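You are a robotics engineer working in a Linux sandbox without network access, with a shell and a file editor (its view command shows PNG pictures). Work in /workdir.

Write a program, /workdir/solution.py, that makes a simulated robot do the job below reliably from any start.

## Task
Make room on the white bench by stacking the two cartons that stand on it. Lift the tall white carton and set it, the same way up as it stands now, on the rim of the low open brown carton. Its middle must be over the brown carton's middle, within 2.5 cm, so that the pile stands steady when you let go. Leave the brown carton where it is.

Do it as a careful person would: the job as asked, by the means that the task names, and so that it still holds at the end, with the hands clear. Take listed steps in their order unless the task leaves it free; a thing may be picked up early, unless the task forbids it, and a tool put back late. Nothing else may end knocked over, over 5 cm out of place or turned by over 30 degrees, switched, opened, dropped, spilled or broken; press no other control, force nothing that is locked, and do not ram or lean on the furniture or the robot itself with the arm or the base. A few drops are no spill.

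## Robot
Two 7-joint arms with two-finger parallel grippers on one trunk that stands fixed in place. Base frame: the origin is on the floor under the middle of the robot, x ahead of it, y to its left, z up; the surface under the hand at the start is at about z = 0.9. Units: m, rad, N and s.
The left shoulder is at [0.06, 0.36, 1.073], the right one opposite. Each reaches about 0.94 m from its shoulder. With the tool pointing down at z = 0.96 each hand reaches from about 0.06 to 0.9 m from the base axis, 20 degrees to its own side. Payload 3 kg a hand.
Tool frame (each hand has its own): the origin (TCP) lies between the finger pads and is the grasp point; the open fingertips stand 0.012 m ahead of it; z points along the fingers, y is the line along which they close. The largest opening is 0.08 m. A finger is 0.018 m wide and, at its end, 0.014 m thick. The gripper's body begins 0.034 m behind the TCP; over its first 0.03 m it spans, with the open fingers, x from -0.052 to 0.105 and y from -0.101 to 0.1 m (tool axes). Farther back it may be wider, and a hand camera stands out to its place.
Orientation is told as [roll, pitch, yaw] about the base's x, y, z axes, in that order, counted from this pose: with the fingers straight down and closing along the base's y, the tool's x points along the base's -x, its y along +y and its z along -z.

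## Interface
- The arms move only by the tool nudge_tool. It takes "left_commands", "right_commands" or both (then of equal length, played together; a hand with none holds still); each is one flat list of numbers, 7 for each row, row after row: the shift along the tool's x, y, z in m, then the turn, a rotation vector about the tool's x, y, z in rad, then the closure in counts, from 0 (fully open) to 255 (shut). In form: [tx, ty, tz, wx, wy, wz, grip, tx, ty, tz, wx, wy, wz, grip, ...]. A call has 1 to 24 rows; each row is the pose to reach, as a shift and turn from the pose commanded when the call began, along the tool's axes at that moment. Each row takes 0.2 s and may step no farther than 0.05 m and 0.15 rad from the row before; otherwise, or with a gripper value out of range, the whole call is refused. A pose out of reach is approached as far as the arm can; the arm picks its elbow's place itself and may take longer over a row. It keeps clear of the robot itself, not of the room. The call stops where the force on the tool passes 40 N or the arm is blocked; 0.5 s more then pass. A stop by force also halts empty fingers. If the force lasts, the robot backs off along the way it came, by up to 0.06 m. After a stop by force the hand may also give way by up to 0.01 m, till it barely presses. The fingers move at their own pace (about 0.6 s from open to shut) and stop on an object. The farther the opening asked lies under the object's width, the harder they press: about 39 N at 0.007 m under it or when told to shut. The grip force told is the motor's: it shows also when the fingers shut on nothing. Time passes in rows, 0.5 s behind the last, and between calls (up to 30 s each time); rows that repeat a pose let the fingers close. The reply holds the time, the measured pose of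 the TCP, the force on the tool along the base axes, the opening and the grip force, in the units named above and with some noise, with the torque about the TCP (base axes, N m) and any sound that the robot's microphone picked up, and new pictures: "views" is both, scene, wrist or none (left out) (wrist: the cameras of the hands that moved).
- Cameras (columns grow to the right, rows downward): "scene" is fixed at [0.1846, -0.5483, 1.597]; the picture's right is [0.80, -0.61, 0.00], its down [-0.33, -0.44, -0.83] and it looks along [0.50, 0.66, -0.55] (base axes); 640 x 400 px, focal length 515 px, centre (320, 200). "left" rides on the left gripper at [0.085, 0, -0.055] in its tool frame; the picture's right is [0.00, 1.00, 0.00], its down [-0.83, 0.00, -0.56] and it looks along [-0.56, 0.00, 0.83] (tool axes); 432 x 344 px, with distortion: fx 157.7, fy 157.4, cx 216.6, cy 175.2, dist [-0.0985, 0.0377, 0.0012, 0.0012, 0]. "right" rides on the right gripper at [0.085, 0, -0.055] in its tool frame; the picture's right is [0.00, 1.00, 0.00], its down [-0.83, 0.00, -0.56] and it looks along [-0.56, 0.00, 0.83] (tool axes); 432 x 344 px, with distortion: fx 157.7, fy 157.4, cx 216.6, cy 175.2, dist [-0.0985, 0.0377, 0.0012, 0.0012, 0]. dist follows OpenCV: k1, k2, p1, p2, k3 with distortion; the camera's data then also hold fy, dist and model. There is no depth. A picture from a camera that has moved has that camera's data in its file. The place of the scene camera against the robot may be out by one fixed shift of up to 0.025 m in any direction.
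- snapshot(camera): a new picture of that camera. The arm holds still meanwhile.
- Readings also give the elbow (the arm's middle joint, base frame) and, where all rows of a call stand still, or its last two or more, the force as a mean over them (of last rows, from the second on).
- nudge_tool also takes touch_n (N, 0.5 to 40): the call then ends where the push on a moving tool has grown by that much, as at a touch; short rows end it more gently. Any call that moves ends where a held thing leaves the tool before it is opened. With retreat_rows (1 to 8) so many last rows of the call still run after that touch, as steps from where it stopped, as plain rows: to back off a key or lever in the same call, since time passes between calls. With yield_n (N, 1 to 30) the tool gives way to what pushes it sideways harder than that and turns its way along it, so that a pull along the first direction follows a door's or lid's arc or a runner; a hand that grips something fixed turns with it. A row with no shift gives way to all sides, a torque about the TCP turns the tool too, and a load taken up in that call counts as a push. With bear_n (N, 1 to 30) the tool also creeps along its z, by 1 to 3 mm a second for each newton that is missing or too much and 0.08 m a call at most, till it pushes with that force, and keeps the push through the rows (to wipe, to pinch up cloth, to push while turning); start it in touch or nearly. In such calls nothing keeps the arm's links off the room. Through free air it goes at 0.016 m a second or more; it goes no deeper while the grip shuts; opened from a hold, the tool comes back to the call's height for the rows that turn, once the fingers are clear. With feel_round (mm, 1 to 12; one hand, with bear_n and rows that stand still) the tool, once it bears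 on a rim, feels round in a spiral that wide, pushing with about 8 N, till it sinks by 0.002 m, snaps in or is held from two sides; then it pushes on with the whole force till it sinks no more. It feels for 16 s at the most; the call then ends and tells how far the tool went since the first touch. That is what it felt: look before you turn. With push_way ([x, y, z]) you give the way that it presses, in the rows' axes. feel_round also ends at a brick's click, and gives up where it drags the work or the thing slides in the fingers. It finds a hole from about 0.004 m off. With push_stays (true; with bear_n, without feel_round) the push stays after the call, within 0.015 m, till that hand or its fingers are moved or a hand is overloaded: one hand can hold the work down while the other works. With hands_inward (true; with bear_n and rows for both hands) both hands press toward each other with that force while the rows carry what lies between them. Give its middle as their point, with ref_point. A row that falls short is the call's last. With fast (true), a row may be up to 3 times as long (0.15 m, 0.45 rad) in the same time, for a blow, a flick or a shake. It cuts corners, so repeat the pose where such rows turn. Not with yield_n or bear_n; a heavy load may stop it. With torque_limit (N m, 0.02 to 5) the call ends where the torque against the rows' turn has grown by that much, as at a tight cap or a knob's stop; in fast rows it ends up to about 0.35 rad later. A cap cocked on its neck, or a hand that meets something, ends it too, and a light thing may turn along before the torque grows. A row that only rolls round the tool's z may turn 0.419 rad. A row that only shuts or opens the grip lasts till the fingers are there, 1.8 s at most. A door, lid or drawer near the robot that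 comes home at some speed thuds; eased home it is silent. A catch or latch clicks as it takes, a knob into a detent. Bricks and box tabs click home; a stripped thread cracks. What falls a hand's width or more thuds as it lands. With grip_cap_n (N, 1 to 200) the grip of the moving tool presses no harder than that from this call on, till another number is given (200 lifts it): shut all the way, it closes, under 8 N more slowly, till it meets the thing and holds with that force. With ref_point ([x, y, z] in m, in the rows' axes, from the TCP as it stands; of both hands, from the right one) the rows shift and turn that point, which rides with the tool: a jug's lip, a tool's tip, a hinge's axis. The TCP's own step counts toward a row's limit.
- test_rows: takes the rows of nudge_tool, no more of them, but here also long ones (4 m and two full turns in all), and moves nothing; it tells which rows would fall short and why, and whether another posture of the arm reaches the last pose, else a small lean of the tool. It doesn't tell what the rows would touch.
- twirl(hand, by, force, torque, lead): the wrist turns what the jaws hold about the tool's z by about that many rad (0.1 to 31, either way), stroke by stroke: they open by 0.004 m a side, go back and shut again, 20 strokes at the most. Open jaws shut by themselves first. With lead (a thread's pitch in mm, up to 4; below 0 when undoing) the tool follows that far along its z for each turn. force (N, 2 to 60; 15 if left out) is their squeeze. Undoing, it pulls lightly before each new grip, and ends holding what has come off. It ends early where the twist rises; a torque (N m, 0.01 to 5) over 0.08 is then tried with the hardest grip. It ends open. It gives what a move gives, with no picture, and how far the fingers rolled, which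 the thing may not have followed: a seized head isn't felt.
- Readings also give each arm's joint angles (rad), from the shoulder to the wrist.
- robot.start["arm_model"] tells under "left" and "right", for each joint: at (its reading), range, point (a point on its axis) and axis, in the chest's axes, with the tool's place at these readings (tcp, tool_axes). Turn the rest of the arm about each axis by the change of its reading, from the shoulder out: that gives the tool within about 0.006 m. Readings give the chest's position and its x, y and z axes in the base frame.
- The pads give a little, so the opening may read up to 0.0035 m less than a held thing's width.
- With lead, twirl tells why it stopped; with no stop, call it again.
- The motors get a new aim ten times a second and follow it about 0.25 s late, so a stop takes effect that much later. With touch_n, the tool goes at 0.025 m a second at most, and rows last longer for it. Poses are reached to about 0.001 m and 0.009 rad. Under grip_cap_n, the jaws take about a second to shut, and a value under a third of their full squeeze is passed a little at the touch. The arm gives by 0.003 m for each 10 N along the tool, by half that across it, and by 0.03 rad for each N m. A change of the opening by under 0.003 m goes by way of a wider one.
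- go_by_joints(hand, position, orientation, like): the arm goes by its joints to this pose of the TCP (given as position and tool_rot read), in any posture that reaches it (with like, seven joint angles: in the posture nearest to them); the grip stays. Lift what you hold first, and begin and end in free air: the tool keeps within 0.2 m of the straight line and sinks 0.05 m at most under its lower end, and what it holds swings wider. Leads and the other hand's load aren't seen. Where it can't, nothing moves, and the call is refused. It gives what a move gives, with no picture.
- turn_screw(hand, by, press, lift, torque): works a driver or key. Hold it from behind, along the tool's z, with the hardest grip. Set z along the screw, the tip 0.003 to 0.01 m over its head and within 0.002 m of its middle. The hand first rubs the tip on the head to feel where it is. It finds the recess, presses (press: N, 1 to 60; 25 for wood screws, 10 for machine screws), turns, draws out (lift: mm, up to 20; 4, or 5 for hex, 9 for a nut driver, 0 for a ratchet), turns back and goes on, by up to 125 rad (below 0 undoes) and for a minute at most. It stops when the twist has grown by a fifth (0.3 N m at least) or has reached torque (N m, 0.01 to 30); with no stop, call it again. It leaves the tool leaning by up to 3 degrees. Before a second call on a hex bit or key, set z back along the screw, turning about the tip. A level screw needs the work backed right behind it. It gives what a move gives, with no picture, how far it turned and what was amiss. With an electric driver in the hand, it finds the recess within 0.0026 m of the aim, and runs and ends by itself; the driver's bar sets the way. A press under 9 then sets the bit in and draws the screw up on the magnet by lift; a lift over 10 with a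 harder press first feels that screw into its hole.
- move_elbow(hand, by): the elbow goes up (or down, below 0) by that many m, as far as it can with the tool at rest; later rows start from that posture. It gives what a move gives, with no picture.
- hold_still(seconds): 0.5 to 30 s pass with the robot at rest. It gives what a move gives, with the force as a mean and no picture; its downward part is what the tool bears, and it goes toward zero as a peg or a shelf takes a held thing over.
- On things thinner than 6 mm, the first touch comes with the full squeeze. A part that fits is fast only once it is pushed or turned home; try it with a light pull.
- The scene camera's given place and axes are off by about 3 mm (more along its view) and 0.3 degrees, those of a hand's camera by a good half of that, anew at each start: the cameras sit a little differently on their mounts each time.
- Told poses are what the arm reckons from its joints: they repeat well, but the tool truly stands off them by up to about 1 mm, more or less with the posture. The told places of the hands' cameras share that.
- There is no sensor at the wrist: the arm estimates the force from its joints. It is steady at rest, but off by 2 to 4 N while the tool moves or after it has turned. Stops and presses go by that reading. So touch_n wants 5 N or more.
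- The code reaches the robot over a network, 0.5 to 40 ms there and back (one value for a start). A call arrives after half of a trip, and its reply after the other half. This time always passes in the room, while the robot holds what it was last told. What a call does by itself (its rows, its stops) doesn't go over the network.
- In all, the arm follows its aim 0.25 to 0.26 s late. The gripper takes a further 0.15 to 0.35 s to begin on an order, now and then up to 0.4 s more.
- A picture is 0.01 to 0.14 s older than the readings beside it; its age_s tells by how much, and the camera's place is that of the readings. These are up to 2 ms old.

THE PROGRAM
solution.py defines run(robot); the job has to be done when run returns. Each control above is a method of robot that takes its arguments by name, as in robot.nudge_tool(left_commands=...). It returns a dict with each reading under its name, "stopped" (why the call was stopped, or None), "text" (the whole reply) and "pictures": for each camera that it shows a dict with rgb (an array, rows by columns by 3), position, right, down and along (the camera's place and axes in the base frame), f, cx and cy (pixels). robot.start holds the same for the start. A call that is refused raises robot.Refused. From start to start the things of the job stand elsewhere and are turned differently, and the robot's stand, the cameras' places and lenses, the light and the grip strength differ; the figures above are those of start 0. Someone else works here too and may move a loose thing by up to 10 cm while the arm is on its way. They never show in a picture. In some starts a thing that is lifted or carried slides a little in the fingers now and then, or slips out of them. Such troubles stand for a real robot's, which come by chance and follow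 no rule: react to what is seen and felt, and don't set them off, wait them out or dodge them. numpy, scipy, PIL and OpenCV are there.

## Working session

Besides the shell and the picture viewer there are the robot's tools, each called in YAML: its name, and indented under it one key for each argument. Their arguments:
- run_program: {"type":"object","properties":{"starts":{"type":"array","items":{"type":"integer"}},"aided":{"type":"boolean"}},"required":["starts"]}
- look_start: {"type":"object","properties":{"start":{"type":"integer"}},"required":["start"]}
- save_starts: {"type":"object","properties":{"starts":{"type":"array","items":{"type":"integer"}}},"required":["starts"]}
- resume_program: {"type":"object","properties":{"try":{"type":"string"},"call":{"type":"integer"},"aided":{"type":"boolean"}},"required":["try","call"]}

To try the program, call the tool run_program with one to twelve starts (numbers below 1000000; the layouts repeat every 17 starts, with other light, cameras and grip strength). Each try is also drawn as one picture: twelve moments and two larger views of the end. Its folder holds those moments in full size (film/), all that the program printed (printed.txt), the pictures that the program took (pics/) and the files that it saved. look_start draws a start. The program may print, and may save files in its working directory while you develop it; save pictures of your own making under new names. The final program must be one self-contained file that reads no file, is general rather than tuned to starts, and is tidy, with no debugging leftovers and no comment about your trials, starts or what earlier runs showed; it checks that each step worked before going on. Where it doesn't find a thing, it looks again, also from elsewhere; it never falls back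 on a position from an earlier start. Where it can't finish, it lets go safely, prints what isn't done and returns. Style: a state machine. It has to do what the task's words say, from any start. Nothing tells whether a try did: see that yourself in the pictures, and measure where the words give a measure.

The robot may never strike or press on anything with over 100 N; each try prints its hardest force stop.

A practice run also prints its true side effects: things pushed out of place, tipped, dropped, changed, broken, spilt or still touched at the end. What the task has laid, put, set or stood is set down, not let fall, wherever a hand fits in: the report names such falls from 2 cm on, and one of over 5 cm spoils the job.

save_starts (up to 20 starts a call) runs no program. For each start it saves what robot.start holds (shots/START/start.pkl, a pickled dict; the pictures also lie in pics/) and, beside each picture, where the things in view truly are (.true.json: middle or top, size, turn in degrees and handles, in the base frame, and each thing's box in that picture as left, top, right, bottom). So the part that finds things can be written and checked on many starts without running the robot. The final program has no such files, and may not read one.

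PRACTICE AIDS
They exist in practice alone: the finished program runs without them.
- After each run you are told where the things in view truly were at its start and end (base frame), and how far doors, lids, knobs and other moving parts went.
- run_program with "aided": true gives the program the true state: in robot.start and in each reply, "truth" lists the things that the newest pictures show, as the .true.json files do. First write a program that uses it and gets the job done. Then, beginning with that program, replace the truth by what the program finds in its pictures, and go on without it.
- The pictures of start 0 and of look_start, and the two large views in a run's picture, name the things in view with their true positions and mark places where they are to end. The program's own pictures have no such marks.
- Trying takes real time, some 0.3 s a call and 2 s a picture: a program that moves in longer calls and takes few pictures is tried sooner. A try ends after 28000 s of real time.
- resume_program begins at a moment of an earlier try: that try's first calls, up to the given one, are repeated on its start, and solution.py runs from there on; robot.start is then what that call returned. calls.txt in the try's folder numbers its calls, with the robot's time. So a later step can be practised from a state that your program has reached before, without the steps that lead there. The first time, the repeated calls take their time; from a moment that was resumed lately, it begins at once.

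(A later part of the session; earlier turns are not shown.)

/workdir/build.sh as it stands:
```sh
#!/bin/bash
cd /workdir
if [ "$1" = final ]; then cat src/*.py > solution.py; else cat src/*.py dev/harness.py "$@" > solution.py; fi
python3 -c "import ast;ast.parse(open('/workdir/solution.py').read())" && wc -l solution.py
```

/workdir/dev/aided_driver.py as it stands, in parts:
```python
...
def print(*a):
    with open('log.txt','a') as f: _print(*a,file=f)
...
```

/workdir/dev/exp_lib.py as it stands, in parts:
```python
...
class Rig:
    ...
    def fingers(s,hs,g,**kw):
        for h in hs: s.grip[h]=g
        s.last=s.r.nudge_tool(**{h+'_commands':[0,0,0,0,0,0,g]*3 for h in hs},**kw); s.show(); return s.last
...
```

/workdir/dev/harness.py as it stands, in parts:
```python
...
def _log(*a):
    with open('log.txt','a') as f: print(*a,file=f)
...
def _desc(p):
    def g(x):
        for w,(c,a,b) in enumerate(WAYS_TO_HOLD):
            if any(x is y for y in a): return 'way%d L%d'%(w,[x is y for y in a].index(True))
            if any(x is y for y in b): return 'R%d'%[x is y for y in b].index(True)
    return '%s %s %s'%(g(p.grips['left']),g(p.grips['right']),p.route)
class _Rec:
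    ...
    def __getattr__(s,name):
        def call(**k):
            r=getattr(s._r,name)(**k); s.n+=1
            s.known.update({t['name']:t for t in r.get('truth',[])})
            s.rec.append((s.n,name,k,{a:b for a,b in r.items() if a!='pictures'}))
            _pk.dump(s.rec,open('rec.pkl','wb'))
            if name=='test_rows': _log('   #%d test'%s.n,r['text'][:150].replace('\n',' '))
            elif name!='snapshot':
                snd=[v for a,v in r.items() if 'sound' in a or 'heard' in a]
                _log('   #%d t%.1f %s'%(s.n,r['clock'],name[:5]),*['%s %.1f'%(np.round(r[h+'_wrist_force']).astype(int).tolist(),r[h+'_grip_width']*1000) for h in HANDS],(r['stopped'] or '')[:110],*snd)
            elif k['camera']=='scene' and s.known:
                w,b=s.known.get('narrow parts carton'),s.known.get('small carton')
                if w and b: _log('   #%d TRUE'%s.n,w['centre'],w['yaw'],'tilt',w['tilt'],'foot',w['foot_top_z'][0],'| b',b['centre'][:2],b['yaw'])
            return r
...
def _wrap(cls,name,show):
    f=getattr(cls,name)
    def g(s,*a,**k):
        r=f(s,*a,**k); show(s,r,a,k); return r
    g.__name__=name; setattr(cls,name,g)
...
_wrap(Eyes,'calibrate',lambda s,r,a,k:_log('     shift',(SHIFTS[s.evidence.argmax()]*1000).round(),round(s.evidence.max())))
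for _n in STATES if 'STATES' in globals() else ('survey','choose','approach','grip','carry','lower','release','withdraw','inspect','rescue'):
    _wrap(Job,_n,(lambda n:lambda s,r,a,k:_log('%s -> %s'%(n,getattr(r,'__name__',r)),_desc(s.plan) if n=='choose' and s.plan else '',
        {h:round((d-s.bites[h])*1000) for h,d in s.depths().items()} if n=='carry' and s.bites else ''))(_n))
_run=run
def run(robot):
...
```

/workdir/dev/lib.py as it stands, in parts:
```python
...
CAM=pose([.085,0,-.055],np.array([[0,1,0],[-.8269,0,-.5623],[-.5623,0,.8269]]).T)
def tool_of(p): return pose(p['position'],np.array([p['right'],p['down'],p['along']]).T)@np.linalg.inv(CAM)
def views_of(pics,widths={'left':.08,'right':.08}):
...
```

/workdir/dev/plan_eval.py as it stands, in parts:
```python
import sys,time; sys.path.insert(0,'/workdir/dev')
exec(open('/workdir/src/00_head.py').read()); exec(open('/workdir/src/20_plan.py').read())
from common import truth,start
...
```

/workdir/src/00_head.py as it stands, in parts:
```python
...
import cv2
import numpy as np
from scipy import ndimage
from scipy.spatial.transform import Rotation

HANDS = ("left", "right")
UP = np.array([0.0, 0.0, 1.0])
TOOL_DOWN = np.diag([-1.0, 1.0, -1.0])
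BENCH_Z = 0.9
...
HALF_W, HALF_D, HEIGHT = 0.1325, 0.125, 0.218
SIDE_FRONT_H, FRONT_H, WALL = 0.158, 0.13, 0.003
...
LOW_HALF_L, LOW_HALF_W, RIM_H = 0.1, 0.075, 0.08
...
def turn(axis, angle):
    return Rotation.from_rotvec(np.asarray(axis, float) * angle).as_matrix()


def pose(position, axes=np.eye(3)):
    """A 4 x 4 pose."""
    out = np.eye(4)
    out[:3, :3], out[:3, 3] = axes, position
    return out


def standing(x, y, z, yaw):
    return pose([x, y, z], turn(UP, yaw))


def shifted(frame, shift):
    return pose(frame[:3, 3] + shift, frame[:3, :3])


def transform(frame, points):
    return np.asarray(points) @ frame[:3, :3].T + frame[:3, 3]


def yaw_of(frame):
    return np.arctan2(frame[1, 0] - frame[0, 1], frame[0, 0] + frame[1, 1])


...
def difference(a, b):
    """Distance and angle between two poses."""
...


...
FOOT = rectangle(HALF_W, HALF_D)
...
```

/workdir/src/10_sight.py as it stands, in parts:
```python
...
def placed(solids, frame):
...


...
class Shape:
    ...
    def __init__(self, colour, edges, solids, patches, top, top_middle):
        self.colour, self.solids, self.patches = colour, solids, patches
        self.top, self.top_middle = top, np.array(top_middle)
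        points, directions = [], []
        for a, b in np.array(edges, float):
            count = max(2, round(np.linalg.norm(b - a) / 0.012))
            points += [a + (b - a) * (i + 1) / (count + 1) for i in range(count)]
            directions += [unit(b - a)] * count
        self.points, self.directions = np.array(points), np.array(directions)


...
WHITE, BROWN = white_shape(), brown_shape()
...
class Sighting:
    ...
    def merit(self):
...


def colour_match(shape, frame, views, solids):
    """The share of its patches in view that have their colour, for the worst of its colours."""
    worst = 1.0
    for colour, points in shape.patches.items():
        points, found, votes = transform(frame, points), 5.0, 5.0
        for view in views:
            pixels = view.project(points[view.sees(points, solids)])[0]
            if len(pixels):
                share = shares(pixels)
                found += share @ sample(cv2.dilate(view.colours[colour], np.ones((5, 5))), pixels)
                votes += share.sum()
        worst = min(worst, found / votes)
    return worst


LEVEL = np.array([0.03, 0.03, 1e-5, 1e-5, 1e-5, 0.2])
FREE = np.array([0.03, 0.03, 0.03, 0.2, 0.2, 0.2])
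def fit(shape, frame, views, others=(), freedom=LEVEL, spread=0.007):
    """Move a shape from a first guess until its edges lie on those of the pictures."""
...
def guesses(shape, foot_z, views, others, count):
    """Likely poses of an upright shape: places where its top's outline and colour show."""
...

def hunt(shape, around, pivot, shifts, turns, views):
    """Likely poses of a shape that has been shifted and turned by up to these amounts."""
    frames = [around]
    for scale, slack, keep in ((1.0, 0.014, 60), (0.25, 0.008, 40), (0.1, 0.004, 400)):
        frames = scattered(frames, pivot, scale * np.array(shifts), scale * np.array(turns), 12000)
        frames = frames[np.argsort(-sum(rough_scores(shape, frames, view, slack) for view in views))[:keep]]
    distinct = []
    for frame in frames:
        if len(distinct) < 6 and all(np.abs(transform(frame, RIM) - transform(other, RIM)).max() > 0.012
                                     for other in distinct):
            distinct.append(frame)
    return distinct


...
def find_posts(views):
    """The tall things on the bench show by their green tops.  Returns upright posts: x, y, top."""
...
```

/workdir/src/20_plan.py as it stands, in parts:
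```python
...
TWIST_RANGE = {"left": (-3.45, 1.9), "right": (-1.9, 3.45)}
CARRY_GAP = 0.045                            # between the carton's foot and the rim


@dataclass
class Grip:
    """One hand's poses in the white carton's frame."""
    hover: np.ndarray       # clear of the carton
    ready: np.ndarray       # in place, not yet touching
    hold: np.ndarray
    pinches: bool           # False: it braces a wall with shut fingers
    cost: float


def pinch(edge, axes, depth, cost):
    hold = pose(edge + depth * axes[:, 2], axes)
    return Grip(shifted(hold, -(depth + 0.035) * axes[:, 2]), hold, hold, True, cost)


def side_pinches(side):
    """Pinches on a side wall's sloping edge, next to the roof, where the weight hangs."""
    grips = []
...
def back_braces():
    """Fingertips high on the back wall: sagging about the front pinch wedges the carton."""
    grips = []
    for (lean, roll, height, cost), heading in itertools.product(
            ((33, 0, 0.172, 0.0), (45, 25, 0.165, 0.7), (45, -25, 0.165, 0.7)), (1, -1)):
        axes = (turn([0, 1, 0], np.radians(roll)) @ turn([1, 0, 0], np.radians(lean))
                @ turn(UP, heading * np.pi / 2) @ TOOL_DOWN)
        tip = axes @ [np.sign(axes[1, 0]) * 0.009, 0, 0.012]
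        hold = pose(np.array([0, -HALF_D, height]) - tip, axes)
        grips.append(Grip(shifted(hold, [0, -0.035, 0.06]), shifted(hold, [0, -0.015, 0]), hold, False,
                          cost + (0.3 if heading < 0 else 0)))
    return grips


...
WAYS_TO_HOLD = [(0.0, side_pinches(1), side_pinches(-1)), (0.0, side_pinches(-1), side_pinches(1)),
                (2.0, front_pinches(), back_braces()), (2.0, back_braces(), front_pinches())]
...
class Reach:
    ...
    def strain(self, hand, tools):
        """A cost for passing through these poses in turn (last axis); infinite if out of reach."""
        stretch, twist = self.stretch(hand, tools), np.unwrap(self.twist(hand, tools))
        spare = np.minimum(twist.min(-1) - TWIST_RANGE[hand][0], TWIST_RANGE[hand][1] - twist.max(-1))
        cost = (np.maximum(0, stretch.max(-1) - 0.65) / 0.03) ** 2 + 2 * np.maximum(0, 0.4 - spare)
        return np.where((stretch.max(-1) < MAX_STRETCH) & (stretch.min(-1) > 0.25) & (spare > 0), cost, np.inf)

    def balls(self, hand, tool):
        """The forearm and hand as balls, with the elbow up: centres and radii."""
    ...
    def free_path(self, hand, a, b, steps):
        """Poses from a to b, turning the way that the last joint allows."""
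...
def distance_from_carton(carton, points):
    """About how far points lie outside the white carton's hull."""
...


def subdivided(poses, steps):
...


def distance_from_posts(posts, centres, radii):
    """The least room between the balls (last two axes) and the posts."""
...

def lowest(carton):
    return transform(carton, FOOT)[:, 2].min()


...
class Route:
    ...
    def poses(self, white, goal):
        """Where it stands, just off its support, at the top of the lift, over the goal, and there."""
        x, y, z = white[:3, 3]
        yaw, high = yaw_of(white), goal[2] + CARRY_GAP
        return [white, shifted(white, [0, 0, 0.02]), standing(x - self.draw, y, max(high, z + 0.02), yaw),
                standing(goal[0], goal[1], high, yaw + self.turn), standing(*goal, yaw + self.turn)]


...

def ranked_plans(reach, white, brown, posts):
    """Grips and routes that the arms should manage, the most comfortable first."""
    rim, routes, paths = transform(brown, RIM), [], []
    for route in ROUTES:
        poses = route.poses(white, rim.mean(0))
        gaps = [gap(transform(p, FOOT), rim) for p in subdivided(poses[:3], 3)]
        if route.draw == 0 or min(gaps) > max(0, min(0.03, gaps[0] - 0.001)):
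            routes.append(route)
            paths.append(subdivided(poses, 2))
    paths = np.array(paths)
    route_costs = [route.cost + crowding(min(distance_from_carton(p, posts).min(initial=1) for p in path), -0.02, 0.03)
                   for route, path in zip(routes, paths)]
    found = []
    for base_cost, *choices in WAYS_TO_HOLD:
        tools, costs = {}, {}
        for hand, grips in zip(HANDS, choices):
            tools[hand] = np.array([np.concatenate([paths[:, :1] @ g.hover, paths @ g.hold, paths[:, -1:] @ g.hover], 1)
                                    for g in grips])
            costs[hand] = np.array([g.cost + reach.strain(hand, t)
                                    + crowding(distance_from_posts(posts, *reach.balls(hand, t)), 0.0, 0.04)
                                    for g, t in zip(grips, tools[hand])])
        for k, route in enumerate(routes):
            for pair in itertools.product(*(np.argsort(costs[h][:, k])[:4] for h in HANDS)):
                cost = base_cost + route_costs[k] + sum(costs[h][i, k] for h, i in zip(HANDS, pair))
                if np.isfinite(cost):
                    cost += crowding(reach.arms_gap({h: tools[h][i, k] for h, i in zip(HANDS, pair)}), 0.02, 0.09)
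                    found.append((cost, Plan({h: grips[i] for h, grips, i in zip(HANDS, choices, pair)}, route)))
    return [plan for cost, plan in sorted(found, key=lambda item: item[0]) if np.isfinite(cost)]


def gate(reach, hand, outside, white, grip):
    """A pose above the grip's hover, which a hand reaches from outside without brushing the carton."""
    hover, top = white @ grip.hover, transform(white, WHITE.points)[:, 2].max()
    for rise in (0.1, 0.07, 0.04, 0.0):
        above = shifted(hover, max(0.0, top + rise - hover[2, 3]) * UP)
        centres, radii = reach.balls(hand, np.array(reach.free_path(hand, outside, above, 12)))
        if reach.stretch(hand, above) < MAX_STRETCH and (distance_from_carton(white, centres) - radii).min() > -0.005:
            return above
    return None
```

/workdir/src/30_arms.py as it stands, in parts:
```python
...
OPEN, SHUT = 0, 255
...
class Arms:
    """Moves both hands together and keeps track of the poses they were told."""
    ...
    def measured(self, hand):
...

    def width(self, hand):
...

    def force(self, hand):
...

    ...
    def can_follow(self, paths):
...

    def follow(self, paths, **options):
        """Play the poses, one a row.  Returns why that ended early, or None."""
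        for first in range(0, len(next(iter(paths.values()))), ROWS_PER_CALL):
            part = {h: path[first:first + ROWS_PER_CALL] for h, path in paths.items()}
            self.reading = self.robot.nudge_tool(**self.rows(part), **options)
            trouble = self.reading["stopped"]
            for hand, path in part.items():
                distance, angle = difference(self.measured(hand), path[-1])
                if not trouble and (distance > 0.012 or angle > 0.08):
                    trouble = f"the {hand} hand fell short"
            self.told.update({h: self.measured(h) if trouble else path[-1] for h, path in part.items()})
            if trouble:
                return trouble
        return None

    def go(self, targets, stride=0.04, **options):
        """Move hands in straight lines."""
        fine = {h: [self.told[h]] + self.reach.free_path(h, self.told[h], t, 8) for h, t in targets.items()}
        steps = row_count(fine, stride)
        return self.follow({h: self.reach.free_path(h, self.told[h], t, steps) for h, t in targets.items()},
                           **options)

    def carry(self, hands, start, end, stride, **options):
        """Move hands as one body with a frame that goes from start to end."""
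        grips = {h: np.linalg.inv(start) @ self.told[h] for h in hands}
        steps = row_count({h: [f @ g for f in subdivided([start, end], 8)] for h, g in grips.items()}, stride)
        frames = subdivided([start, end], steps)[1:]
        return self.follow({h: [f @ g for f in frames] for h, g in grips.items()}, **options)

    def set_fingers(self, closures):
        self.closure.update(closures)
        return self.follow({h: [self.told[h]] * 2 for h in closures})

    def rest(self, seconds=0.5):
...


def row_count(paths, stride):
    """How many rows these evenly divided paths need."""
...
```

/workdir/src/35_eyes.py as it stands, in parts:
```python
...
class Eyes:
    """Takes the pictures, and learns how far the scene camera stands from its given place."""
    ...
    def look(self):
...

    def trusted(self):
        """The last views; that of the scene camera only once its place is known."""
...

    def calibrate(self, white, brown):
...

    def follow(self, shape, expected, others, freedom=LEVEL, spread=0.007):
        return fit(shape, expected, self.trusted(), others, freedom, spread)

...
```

```bash
cd /workdir; cp -r src dev/src_v1
python3 - <<'E'
import re
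def sub(path, old, new, count=1):
    s=open(path).read()
    assert old in s, (path, old)
    open(path,'w').write(s.replace(old,new,count))

# ---- head
sub('src/00_head.py','import numpy as np\nfrom scipy import ndimage','import numpy as np\nfrom numpy.linalg import inv, norm\nfrom scipy import ndimage')

# ---- plan
p='src/20_plan.py'
sub(p,'''CARRY_GAP = 0.045                            # between the carton's foot and the rim
''','''CARRY_GAP = 0.045                            # between the carton's foot and the rim
BRACE_PRELOAD = 0.012                        # how far a bracing hand is told into its wall
''')
sub(p,'''    pinches: bool           # False: it braces a wall with shut fingers
    cost: float
''','''    pinches: bool           # False: it braces a wall with shut fingers
    cost: float

    def slid_to(self, tool):
        """This grip, square on its wall, but slid and turned along the wall as the tool is."""
        normal = self.hold[:3, 1] if self.pinches else np.array([0.0, 1.0, 0.0])
        shift = tool[:3, 3] - self.hold[:3, 3]
        angle = Rotation.from_matrix(tool[:3, :3] @ self.hold[:3, :3].T).as_rotvec() @ normal
        hold = pose(tool[:3, 3] - normal * (shift @ normal), turn(normal, angle) @ self.hold[:3, :3])
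        return Grip(hold, hold, hold, self.pinches, 0.0)
''')
sub(p,'''        hold = pose(np.array([0, -HALF_D, height]) - tip, axes)
        grips.append(Grip(shifted(hold, [0, -0.035, 0.06]), shifted(hold, [0, -0.015, 0]), hold, False,
                          cost + (0.3 if heading < 0 else 0)))''','''        touch = pose(np.array([0, -HALF_D, height]) - tip, axes)
        grips.append(Grip(shifted(touch, [0, -0.035, 0.06]), shifted(touch, [0, -0.015, 0]),
                          shifted(touch, [0, BRACE_PRELOAD, 0]), False, cost + (0.3 if heading < 0 else 0)))''')
sub(p,'''def lowest(carton):
    return transform(carton, FOOT)[:, 2].min()
''','''def levelled(carton):
    """The carton upright, at the height of its foot's highest corner."""
    return standing(*carton[:2, 3], transform(carton, FOOT)[:, 2].max(), yaw_of(carton))
''')
sub(p,'''        """Where it stands, just off its support, at the top of the lift, over the goal, and there."""
        x, y, z = white[:3, 3]
        yaw, high = yaw_of(white), goal[2] + CARRY_GAP
        return [white, shifted(white, [0, 0, 0.02]), standing(x - self.draw, y, max(high, z + 0.02), yaw),
''','''        """Where it is, level just off its support, at the top of the lift, over the goal, and there."""
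        x, y, z = levelled(white)[:3, 3]
        yaw, high = yaw_of(white), goal[2] + CARRY_GAP
        return [white, standing(x, y, min(high, z + 0.02), yaw), standing(x - self.draw, y, high, yaw),
''')
sub(p,'def ranked_plans(reach, white, brown, posts):','def ranked_plans(reach, white, brown, posts, ways):')
sub(p,'for base_cost, *choices in WAYS_TO_HOLD:','for base_cost, *choices in ways:')
sub(p,'''def gate(reach, hand, outside, white, grip):
    """A pose above the grip's hover, which a hand reaches from outside without brushing the carton."""
    hover, top = white @ grip.hover, transform(white, WHITE.points)[:, 2].max()
''','''def gate(reach, hand, outside, hover, white):
    """A pose above hover, which a hand reaches from outside without brushing the carton."""
    top = transform(white, WHITE.points)[:, 2].max()
''')

# ---- arms
p='src/30_arms.py'
sub(p,'''            self.told.update({h: self.measured(h) if trouble else path[-1] for h, path in part.items()})
''','''            for hand, path in part.items():
                self.told[hand] = self.stopping_place(hand, path) if trouble else path[-1]
''')
sub(p,'''    def go(self, targets''','''    def stopping_place(self, hand, path):
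        """A hand that is stopped is told to stay on its path, as far along as it got."""
        tool = self.measured(hand)
        nearest = min(subdivided([self.told[hand], *path], 10), key=lambda at: np.dot(difference(at, tool), [1, 0.2]))
        return nearest if self.reading["stopped"] and difference(nearest, tool)[0] < 0.012 else tool

    def go(self, targets''')
s=open(p).read()
a=s.index('    def carry(self'); b=s.index('    def set_fingers')
s=s[:a]+'''    def carrying_paths(self, start, end, holds, stride):
        """Paths that take a thing from start to end, while the hands come to these holds on it."""
        def paths(steps):
            frames = subdivided([start, end], steps)
            return {h: [f @ g for f, g in zip(frames, subdivided([inv(start) @ self.told[h], hold], steps))]
                    for h, hold in holds.items()}
        return {h: path[1:] for h, path in paths(row_count(paths(8), stride)).items()}

'''+s[b:]
open(p,'w').write(s)

# ---- eyes
p='src/35_eyes.py'
s=open(p).read()
a=s.index('    def follow(self')
s=s[:a]+'''    def follow(self, shape, expected, others, freedom=LEVEL):
        """A sighting of a shape close to where it is expected."""
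        return fit(shape, expected, self.trusted(), others, freedom)

    def best_of(self, shape, frames, others, freedom):
        return max((self.follow(shape, frame, others, freedom) for frame in frames), key=merit)

    def search(self, shape, heights, others):
        """The best sighting of an upright shape anywhere, with its foot at one of these heights."""
        frames = [frame for z in heights for frame in guesses(shape, z, self.trusted(), others, 5)]
        return self.best_of(shape, frames, others, LEVEL)

    def hunt(self, shape, around, others, pivot, shifts, turns):
        """The best sighting of a shape that may have shifted, and tipped about a point of its own."""
        return self.best_of(shape, tumbled(shape, around, pivot, shifts, turns, self.trusted()), others, FREE)
'''
open(p,'w').write(s)
sub('src/10_sight.py','def hunt(shape,','def tumbled(shape,')
sub('src/10_sight.py','''def colour_match(''','''def merit(sighting):
    return sighting.merit


def colour_match(''')
for f in ('src/00_head.py','src/10_sight.py','src/20_plan.py','src/30_arms.py','src/35_eyes.py'):
    s=open(f).read(); s=s.replace('np.linalg.norm(','norm(').replace('np.linalg.inv(','inv('); open(f,'w').write(s)
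E
cat > src/40_job.py <<'E'


# ------------------------------------------------------------------- the job

def lookout(x, y, z, yaw=0):
    """Mirrored poses of the two hands, fingers down."""
    return {hand: pose([x, side * y, z], turn(UP, -side * np.radians(yaw)) @ TOOL_DOWN)
            for hand, side in zip(HANDS, (1, -1))}


LOOKOUTS = [lookout(0.42, 0.26, 1.38), lookout(0.36, 0.34, 1.42, 25), lookout(0.52, 0.2, 1.42),
            lookout(0.33, 0.17, 1.36)]
CENTRED = 0.016             # what is accepted of the 0.025 allowed, leaving the rest to the cameras' error
CONVINCING, CREDIBLE = 0.58, 0.48       # shares of the white carton's edges that the pictures must show
MAX_TRIES, MAX_MISHAPS, MAX_REGRIPS = 8, 8, 2


class Job:
    """The state machine.  Each state is a method that returns the next, or None at the end.

    The plain way is survey, choose, approach, grip, carry, lower, release, withdraw,
    survey, inspect.  A mishap with the carton in hand leads to rescue, and from there
    on by regrasp, reroute, turn_back or lay_down.
    """

    def __init__(self, robot):
        self.robot, self.arms = robot, Arms(robot)
        self.eyes, self.reach = Eyes(robot, self.arms), self.arms.reach
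        self.white = self.brown = None              # the cartons' poses as last seen
        self.posts = np.empty((0, 3))
        self.grips, self.route, self.blocked_routes = {}, None, []
        self.origin = None                          # where the carried carton can be put back
        self.waypoints, self.trail, self.returning = [], [], False
        self.tries = self.mishaps = self.regrips = 0
        self.failure = None

    def run(self):
        state = self.survey
        while state:
            try:
                state = state()
            except self.robot.Refused as refusal:
                state = None if self.failure else self.give_up(f"the robot refused a move ({refusal})")

    # -- what is known

    @property
    def goal(self):
        return self.brown[:3, 3] + RIM_H * UP

    def offset(self):
        return norm((transform(self.white, [0, 0, HEIGHT / 2]) - self.goal)[:2])

    def support(self):
        """The height of the bench or the rim, if the white carton stands flat on it."""
        corners = transform(self.white, FOOT)[:, 2]
        heights = [BENCH_Z, self.goal[2]] if self.offset() < LOW_HALF_W else [BENCH_Z]
        return next((z for z in heights if abs(corners - z).max() < 0.009), None)

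    def on_carton(self, hand):
        """The pose that a hand is told, in the white carton's frame."""
        return inv(self.white) @ self.arms.told[hand]

    def slide(self, hand):
        """How far the carton has sunk in a hand."""
        return self.on_carton(hand)[2, 3] - self.grips[hand].hold[2, 3]

    def pinching(self):
        """The hands that feel a wall between their fingers."""
        return [h for h, g in self.grips.items()
                if g.pinches and self.arms.closure[h] == SHUT and self.arms.width(h) > WALL / 2]

    def holders(self):
        """The pinching hands, and with them a hand that is seen to brace its wall."""
        pinching = self.pinching()
        return pinching + [h for h, g in self.grips.items()
                           if pinching and not g.pinches and self.arms.closure[h] == SHUT and self.slide(h) < 0.04]

    def loose_hands(self):
        return [h for h in HANDS if h not in self.holders()]

    # -- looking

    def white_sightings(self, others):
        """Sightings of the white carton, from where it should be to ever wider searches."""
        yield self.eyes.follow(WHITE, self.white, others, FREE)
        for hand in self.pinching():
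            yield self.eyes.hunt(WHITE, self.white, others, self.on_carton(hand)[:3, 3],
                                 [0.015, 0.015, 0.025], [0.55, 0.55, 0.25])
        if not self.pinching():
            yield self.eyes.search(WHITE, [BENCH_Z, self.goal[2]], others)
            fallen = standing(*self.white[:2, 3], min(self.white[2, 3], BENCH_Z + RIM_H / 2), yaw_of(self.white))
            yield self.eyes.hunt(WHITE, fallen, others, HEIGHT / 2 * UP, [0.08, 0.08, 0.05], [0.45, 0.45, 0.35])

    def see_white(self):
        """Update the white carton's pose from the last pictures.  Returns whether it was found."""
        others, best = placed(BROWN.solids, self.brown), None
        for seen in self.white_sightings(others):
            best = max(best or seen, seen, key=merit)
            if best.edges > CONVINCING:
                break
        if best.edges < CREDIBLE or best.merit < 1.5:
            return False
        self.white = best.frame
        if not self.pinching() and self.support():
            upright = standing(*self.white[:2, 3], self.support(), yaw_of(self.white))
            self.white = self.eyes.follow(WHITE, upright, others).frame
        return True

    def see_brown(self):
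        """Check on the brown carton, as far as it is in view.  Returns whether it has moved."""
        others = placed(WHITE.solids, self.white)
        here = seen = self.eyes.follow(BROWN, self.brown, others)
        if here.votes > 25 and here.merit < 1.5:
            elsewhere = self.eyes.search(BROWN, [BENCH_Z], others)
            if elsewhere.merit > 2 * here.merit:
                seen = elsewhere
        moved = seen.merit > 1.5 and seen.doubt[:2].max() < 0.0015 and difference(seen.frame, self.brown)[0] > 0.009
        if moved or seen.merit > 4:
            self.brown = seen.frame
        return moved

    def find_cartons(self):
        """Find both cartons in the last pictures.  Returns whether that worked."""
        if self.white is not None:
            found = self.see_white()
            self.see_brown()
            return found
        white = self.eyes.search(WHITE, [BENCH_Z], [])
        brown = self.eyes.search(BROWN, [BENCH_Z], placed(WHITE.solids, white.frame))
        if white.merit > 2 and brown.merit > 1:
            self.white, self.brown = white.frame, brown.frame
        return self.white is not None

    # -- moving

    def can_carry(self, plan, start, lead_in):
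        """Have the robot check a plan, after the given poses that lead to its grips."""
        route = subdivided(plan.route.poses(start, self.goal), 2)
        return self.arms.can_follow({h: lead_in[h] + [p @ g.hold for p in route] + [route[-1] @ g.hover]
                                     for h, g in plan.grips.items()})

    def present_grips(self):
        """The holders' grips as they have come to lie."""
        return {h: self.grips[h].slid_to(self.on_carton(h)) for h in self.holders()}

    def find_route(self):
        """Choose a route from where the carton is, for the grips in use.  Returns whether there is one."""
        grips, start = {**self.grips, **self.present_grips()}, levelled(self.white)
        lead_in = {h: [self.white @ g.hover, self.white @ g.hold] if h in self.loose_hands()
                   else [self.arms.told[h]] * 2 for h, g in grips.items()}
        plans = ranked_plans(self.reach, start, self.brown, self.posts, [(0, *([grips[h]] for h in HANDS))])
        self.route = next((plan.route for plan in plans[:10] if self.can_carry(plan, start, lead_in)), None)
        return self.route is not None

    def set_out(self):
        """Lay the route out in stages, each short enough to check by sight."""
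        poses = self.route.poses(self.white, self.goal)
        self.waypoints, self.returning = [poses[1]], False
        for a, b in zip(poses[1:3], poses[2:4]):
            distance, angle = difference(a, b)
            self.waypoints += subdivided([a, b], int(np.ceil(max(distance / 0.09, angle / 0.4) - 0.02)))[1:]

    def move_carton(self, target, stride, checked=True, **options):
        """Take the carton from where it was last seen to the target, and look where it is then.

        Returns what ended the move early, or None.
        """
        holds = {h: g.hold for h, g in self.present_grips().items()}
        paths = self.arms.carrying_paths(self.white, target, holds, stride)
        if checked and not self.arms.can_follow(paths):
            return "out of reach"
        trouble = self.arms.follow(paths, **options)
        hand = next(iter(holds))
        self.white = self.arms.told[hand] @ inv(holds[hand])
        if len(self.holders()) == len(holds):
            self.eyes.look()
            self.see_white()
        return trouble

    def draw_back(self, hands):
        """Take hands out the way they came in."""
        if hands:
            self.arms.go({h: self.arms.told[h] @ inv(self.grips[h].ready) @ self.grips[h].hover for h in hands}, 0.02)

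    # -- states

    def survey(self):
        """Find both cartons from above, and from other places if need be."""
        for tools in LOOKOUTS:
            self.arms.go(tools)
            self.eyes.look()
            if self.support_unknown_or_bench():
                self.posts = np.unique(np.vstack([self.posts, find_posts([self.eyes.views[h] for h in HANDS])]), axis=0)
            if self.find_cartons():
                self.eyes.calibrate(self.white, self.brown)
                return self.inspect if self.support() == self.goal[2] else self.choose
        return self.give_up("the cartons were not found")

    def support_unknown_or_bench(self):
        return self.white is None or self.support() == BENCH_Z

    def choose(self):
        """Pick grips and a route that the robot can follow, and go above the carton."""
        arms = self.arms
        self.tries += 1
        if self.tries > MAX_TRIES:
            return self.give_up("it was tried too often")
        plans = ranked_plans(self.reach, self.white, self.brown, self.posts, WAYS_TO_HOLD)
        for plan in sorted(plans, key=lambda plan: plan.route in self.blocked_routes)[:40]:
            hovers = plan.tools(self.white, "hover")
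            above = {h: gate(self.reach, h, arms.told[h], hovers[h], self.white) for h in HANDS}
            if all(tool is not None for tool in above.values()) and self.can_carry(
                    plan, self.white, {h: self.reach.free_path(h, arms.told[h], above[h], 5) + [hovers[h]] for h in HANDS}):
                self.grips, self.route, self.trail = plan.grips, plan.route, []
                return self.withdraw if arms.go(above) else self.approach
        return self.give_up("no way was found to reach both cartons")

    def approach(self):
        """Bring the loose hands to their grips by stages, looking before each."""
        for stage, options in (("hover", {"stride": 0.03}), ("ready", {"stride": 0.01, "touch_n": 12})):
            before = self.white
            self.eyes.look()
            found = self.see_white()
            if not found or difference(before, self.white)[0] > 0.02 or self.see_brown():
                break
            self.eyes.calibrate(self.white, self.brown)
            if self.arms.go({h: self.white @ getattr(self.grips[h], stage) for h in self.loose_hands()}, **options):
                break
        else:
            return self.grip
        return self.rescue if self.holders() else self.withdraw

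    def grip(self):
        """Shut the fingers and press the brace home; feel that each hand has its wall."""
        arms, hands = self.arms, self.loose_hands()
        self.origin = self.white if self.support() else None
        arms.set_fingers({h: SHUT for h in hands})
        for hand in sorted(hands, key=lambda h: not self.grips[h].pinches):
            if self.grips[hand].pinches:
                has_wall = WALL / 2 < arms.width(hand) < 3 * WALL
            else:
                idle = arms.force(hand)
                arms.go({hand: self.white @ self.grips[hand].hold}, 0.005)
                has_wall = (idle - arms.force(hand)) @ self.white[:3, 1] > 4
            if not has_wall:
                return self.release if len(hands) == 2 else self.lay_down
        self.eyes.look()
        if not self.see_white() or self.loose_hands():
            return self.rescue
        if self.see_brown():
            return self.reroute
        self.set_out()
        return self.carry

    def carry(self):
        """One stage of the way, then a look at both cartons."""
        target = self.waypoints.pop(0)
        if self.move_carton(target, 0.02):
            self.blocked_routes.append(self.route)
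            return self.rescue
        if self.loose_hands():
            return self.rescue
        if not self.returning:
            self.trail.append(target)
            if self.see_brown():
                return self.reroute
            sliding = any(self.slide(h) > (0.012 if g.pinches else 0.025) for h, g in self.grips.items())
            if sliding and self.origin is not None and self.regrips < MAX_REGRIPS and len(self.trail) <= len(self.waypoints):
                self.regrips += 1
                return self.turn_back
        return self.carry if self.waypoints else self.lower

    def lower(self):
        """Set the carton down by touch, and see that it stands."""
        target = self.origin if self.returning else standing(*self.goal, yaw_of(self.white))
        if self.move_carton(shifted(target, 0.012 * UP), 0.01) or self.loose_hands():
            return self.rescue
        for _ in range(3):
            self.move_carton(shifted(target, -0.012 * UP), 0.004, checked=False, touch_n=6)
            if self.loose_hands():
                break
            if self.support() and self.white[2, 3] < target[2, 3] + 0.005:
                return self.release
        return self.rescue

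    def release(self):
        """Ease the brace off, then open the pinches."""
        arms = self.arms
        for hand, grip in self.grips.items():
            if not grip.pinches:
                arms.go({hand: arms.told[hand] @ inv(grip.hold) @ grip.ready}, 0.005)
        arms.set_fingers({h: OPEN for h, g in self.grips.items() if g.pinches})
        return self.withdraw

    def withdraw(self):
        """Take both hands off the carton and up above it."""
        arms = self.arms
        self.draw_back(HANDS)
        self.eyes.look()
        self.see_white()
        self.see_brown()
        above = {h: gate(self.reach, h, LOOKOUTS[0][h], arms.told[h], self.white) for h in HANDS}
        arms.go({h: shifted(arms.told[h], 0.06 * UP) if tool is None else tool for h, tool in above.items()})
        arms.closure = {h: OPEN for h in HANDS}
        return None if self.failure else self.survey

    def inspect(self):
        """Look under the white carton from the side, to see that the pile is centred."""
        arms = self.arms
        hand = max(HANDS, key=lambda h: norm(self.goal - self.reach.shoulder[h]))
        x, y, _ = self.goal - self.reach.shoulder[hand]
        tool = standing(*self.goal, np.arctan2(y, x)) @ pose([-0.33, 0, 0.11], turn([0, -1, 0], 0.5) @ TOOL_DOWN)
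        home = arms.told[hand]
        path = self.reach.free_path(hand, home, tool, 8)
        centres, radii = self.reach.balls(hand, np.array(path))
        room = min((distance_from_carton(self.white, centres) - radii).min(), distance_from_posts(self.posts, centres, radii))
        if room > 0.03 and arms.can_follow({hand: path}):
            arms.go({hand: tool})
            self.eyes.look()
            self.see_white()
            self.see_brown()
            arms.go({hand: home})
        return None if self.support() == self.goal[2] and self.offset() < CENTRED else self.choose

    def rescue(self):
        """After a mishap: see where the carton has come to be, and which hands still have it."""
        self.mishaps += 1
        self.arms.rest()
        self.eyes.look()
        found = self.see_white()
        if not self.holders() or (found and self.support()):
            return self.release
        self.see_brown()
        if self.mishaps > MAX_MISHAPS:
            return self.lay_down
        if self.loose_hands():
            return self.regrasp if found else self.lay_down
        return self.lay_down if self.returning else self.reroute if self.origin is None else self.turn_back

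    def regrasp(self):
        """The carton hangs from one hand: make the other ready to take its wall again."""
        hands = self.loose_hands()
        self.arms.go({h: self.arms.told[h] @ pose([0, 0, -0.025]) for h in hands}, 0.02)
        self.arms.set_fingers({h: OPEN for h in hands})
        return self.approach if self.find_route() else self.lay_down

    def reroute(self):
        """Find a new route with the carton in hand."""
        if self.find_route():
            self.set_out()
            return self.carry
        return self.lay_down if self.origin is None else self.turn_back

    def turn_back(self):
        """Take the carton back to where it stood, to grip it anew."""
        self.waypoints, self.trail, self.returning = self.trail[::-1], [], True
        return self.carry if self.waypoints else self.lower

    def lay_down(self):
        """Lower the carton where it is, until something bears it."""
        self.draw_back(self.loose_hands())
        for _ in range(2):
            if self.holders() and not self.support():
                flat = standing(*self.white[:2, 3], BENCH_Z - 0.005, yaw_of(self.white))
                self.move_carton(flat, 0.005, checked=False, touch_n=8)
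        return self.release

    def give_up(self, reason):
        """Returns the state from which to end with the hands clear."""
        self.failure = reason
        return self.lay_down if self.grips and SHUT in self.arms.closure.values() else None


def run(robot):
    job = Job(robot)
    job.run()
    if job.failure:
        print(f"Not done: the white carton is not known to stand centred on the brown one, as {job.failure}.")
    else:
        print(f"The white carton stands on the brown one, {job.offset() * 1000:.0f} mm from its middle.")
E
python3 - <<'E'
s=open('/workdir/dev/harness.py').read()
a=s.index("for _n in STATES")
b=s.index("_run=run")
s=s[:a]+'''for _n in ('survey','choose','approach','grip','carry','lower','release','withdraw','inspect','rescue','regrasp','reroute','turn_back','lay_down'):
    _wrap(Job,_n,(lambda n:lambda s,r,a,k:_log('%s -> %s'%(n,getattr(r,'__name__',r)),_desc(s) if n in('choose','regrasp','reroute') and s.grips else '',
        {h:round(s.slide(h)*1000) for h in HANDS} if n in('carry','grip','lower','rescue') else '', 'offset %.1f'%(s.offset()*1000) if n in('inspect','lower') else ''))(_n))
'''+s[b:]
s=s.replace("return '%s %s %s'%(g(p.grips['left']),g(p.grips['right']),p.route)","return '%s %s %s'%(g(p.grips['left']),g(p.grips['right']),p.route and 'turn %d draw %.2f'%(round(np.degrees(p.route.turn)),p.route.draw))")
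s=s.replace("elif name=='test_rows'","elif name=='test_rows'").replace("if name=='test_rows': _log(","if name=='test_rows': 'short' in r['text'] and _log(")
open('/workdir/dev/harness.py','w').write(s)
s=open('/workdir/dev/lib.py').read()
s+='''
def lowest(c): return transform(c,FOOT)[:,2].min()
'''
open('/workdir/dev/lib.py','w').write(s)
E
./build.sh; python3 -m pyflakes solution.py 2>/dev/null | head; cat dev/t8.py; cat dev/common.py | head -30
```

```text
1291 solution.py
from lib import *
for r in data.RUNS:
    V=run_views(r,1);tw,tb=true_frames(data.log(r)[1]); P=find_posts([V[h] for h in HANDS])
    out=r
    for posts in (P[:0],P):
        t0=time.time();pl=ranked_plans(REACH,tw,tb,posts);dt=time.time()-t0
        if not pl: out+=' | none';continue
        p=pl[0]; path=np.array(subdivided(p.route.poses(tw,tb[:3,3]+UP*.08),2))
        d=[distance_from_posts(P,*REACH.balls(h,np.concatenate([path@g.hold,path[-1:]@g.hover]))) for h,g in p.grips.items()]
        out+=' | %4d %s room %.3f'%(len(pl),desc(p),min(d))
    print(out,'%.1fs'%dt)
import json,pickle,cv2,numpy as np
def truth(s):
    T={}
    for c in ['scene','left','right']:
        for t in json.load(open(f'/workdir/shots/{s}/pics/000_{c}.true.json'))['things']: T[t['name']]=t
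    return T
def start(s): return pickle.load(open(f'/workdir/shots/{s}/start.pkl','rb'))
def project(cam,P):
    R=np.array([cam['right'],cam['down'],cam['along']])
    q=(np.asarray(P)-cam['position'])@R.T
    x=q[...,0]/q[...,2];y=q[...,1]/q[...,2]
    if 'dist' in cam:
        k1,k2,p1,p2,k3=cam['dist'];r2=x*x+y*y;g=1+k1*r2+k2*r2*r2+k3*r2**3
        x,y=x*g+2*p1*x*y+p2*(r2+2*x*x),y*g+p1*(r2+2*y*y)+2*p2*x*y
    return np.stack([cam['f']*x+cam['cx'],cam.get('fy',cam['f'])*y+cam['cy']],-1)
def place(P,x,y,yaw,z=0.9):
    c,s=np.cos(yaw),np.sin(yaw)
    return np.asarray(P)@np.array([[c,s,0],[-s,c,0],[0,0,1]])+[x,y,z]
```

run_program:
  starts: [1,5]
  aided: true

```text
start 1: the program ran to its end; ended at 211 s after 338 calls; force stops 1, the hardest at 40 N; side effects: none; picture: runs/011_start1/film.png
truly, at the start (base frame, m): narrow parts carton middle [0.478, -0.086, 1.009], turned 95.0 degrees; small carton middle [0.656, 0.181, 0.94], turned -12.0 degrees; foam block middle [0.547, -0.08, 1.006], turned 95.0 degrees; cordless screwdriver middle [0.867, 0.433, 1.055], turned -90.0 degrees; conveyor roller middle [0.733, -0.31, 0.881], turned to 0.0 degrees (shut 0.0, open 360.0); conveyor roller middle [0.491, -0.31, 0.881], turned to 0.0 degrees (shut 0.0, open 360.0); steel dish middle [0.625, 0.425, 0.91], turned -90.0 degrees; conveyor roller middle [0.733, -0.361, 0.881], turned to 0.0 degrees (shut 0.0, open 360.0); conveyor roller middle [0.491, -0.361, 0.881], turned to 0.0 degrees (shut 0.0, open 360.0)
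truly, at the end (base frame, m): narrow parts carton middle [0.651, 0.179, 1.089], turned 91.0 degrees; small carton middle [0.653, 0.179, 0.94], turned -12.0 degrees; foam block middle [0.719, 0.196, 1.086], turned 91.0 degrees
truly, parts that move: conveyor roller turns from 0 (shut) to 360 (open) degrees: 0 at the start, 0 to 0 on the way, 0 at the end; conveyor roller turns from 0 (shut) to 360 (open) degrees: 0 at the start, 0 to 0 on the way, 0 at the end; conveyor roller turns from 0 (shut) to 360 (open) degrees: 0 at the start, 0 to 0 on the way, 0 at the end; conveyor roller turns from 0 (shut) to 360 (open) degrees: 0 at the start, 0 to 0 on the way, 0 at the end; conveyor roller turns from 0 (shut) to 360 (open) degrees: 0 at the start, 0 to 0 on the way, 0 at the end; conveyor roller turns from 0 (shut) to 360 (open) degrees: 0 at the start, 0 to 0 on the way, 0 at the end; conveyor roller turns from 0 (shut) to 360 (open) degrees: 0 at the start, 0 to 0 on the way, 0 at the end; conveyor roller turns from 0 (shut) to 360 (open) degrees: 0 at the start, 0 to 0 on the way, 0 at the end
The white carton stands on the brown one, 5 mm from its middle.

start 5: the program ran to its end; ended at 65 s after 99 calls; force stops 0; side effects: none; picture: runs/011_start5/film.png
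truly, at the start (base frame, m): narrow parts carton middle [0.566, -0.144, 1.009], turned 132.0 degrees; small carton middle [0.579, 0.181, 0.94], turned 177.0 degrees; direction switch middle [0.744, 0.382, 1.133], turned to -12.0 degrees (shut -12.0, open 12.0); foam block middle [0.617, -0.098, 1.006], turned 132.0 degrees; cordless screwdriver middle [0.767, 0.383, 1.055], turned -90.0 degrees; steel dish middle [0.521, 0.375, 0.91], turned -90.0 degrees; test button middle [0.595, 0.495, 0.948], slid to -0.0 (shut 0.0, open 0.003); conveyor roller middle [0.633, -0.36, 0.881], turned to 0.0 degrees (shut 0.0, open 360.0); red earthing clip middle [0.771, -0.619, 1.222], turned to 0.0 degrees (shut 0.0, open 75.0); conveyor roller middle [0.633, -0.411, 0.881], turned to 0.0 degrees (shut 0.0, open 360.0); spray bottle trigger middle [0.973, -0.24, 1.125], turned to -0.0 degrees (shut 0.0, open 20.0); conveyor roller middle [0.391, -0.36, 0.881], turned to 0.0 degrees (shut 0.0, open 360.0); conveyor roller middle [0.633, -0.462, 0.881], turned to 0.0 degrees (shut 0.0, open 360.0); green earthing clip middle [0.791, -0.638, 1.22], turned to 0.0 degrees (shut 0.0, open 75.0); conveyor roller middle [0.391, -0.411, 0.881], turned to 0.0 degrees (shut 0.0, open 360.0)
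truly, at the end (base frame, m): narrow parts carton middle [0.578, 0.183, 1.089], turned 125.0 degrees; small carton middle [0.578, 0.181, 0.94], turned 177.0 degrees; foam block middle [0.629, 0.231, 1.086], turned 125.0 degrees; direction switch middle [0.744, 0.382, 1.133], turned to -12.0 degrees (shut -12.0, open 12.0)
truly, parts that move: direction switch turns from -12 (shut) to 12 (open) degrees: -12 at the start, -12 to -12 on the way, -12 at the end; test button slides from 0 (shut) to 3 (open) mm: -0 at the start, -0 to -0 on the way, -0 at the end; conveyor roller turns from 0 (shut) to 360 (open) degrees: 0 at the start, 0 to 0 on the way, 0 at the end; red earthing clip turns from 0 (shut) to 75 (open) degrees: 0 at the start, 0 to 0 on the way, 0 at the end; conveyor roller turns from 0 (shut) to 360 (open) degrees: 0 at the start, 0 to 0 on the way, 0 at the end; spray bottle trigger turns from 0 (shut) to 20 (open) degrees: -0 at the start, -0 to -0 on the way, -0 at the end; conveyor roller turns from 0 (shut) to 360 (open) degrees: 0 at the start, 0 to 0 on the way, 0 at the end; conveyor roller turns from 0 (shut) to 360 (open) degrees: 0 at the start, 0 to 0 on the way, 0 at the end
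The white carton stands on the brown one, 2 mm from its middle.
```

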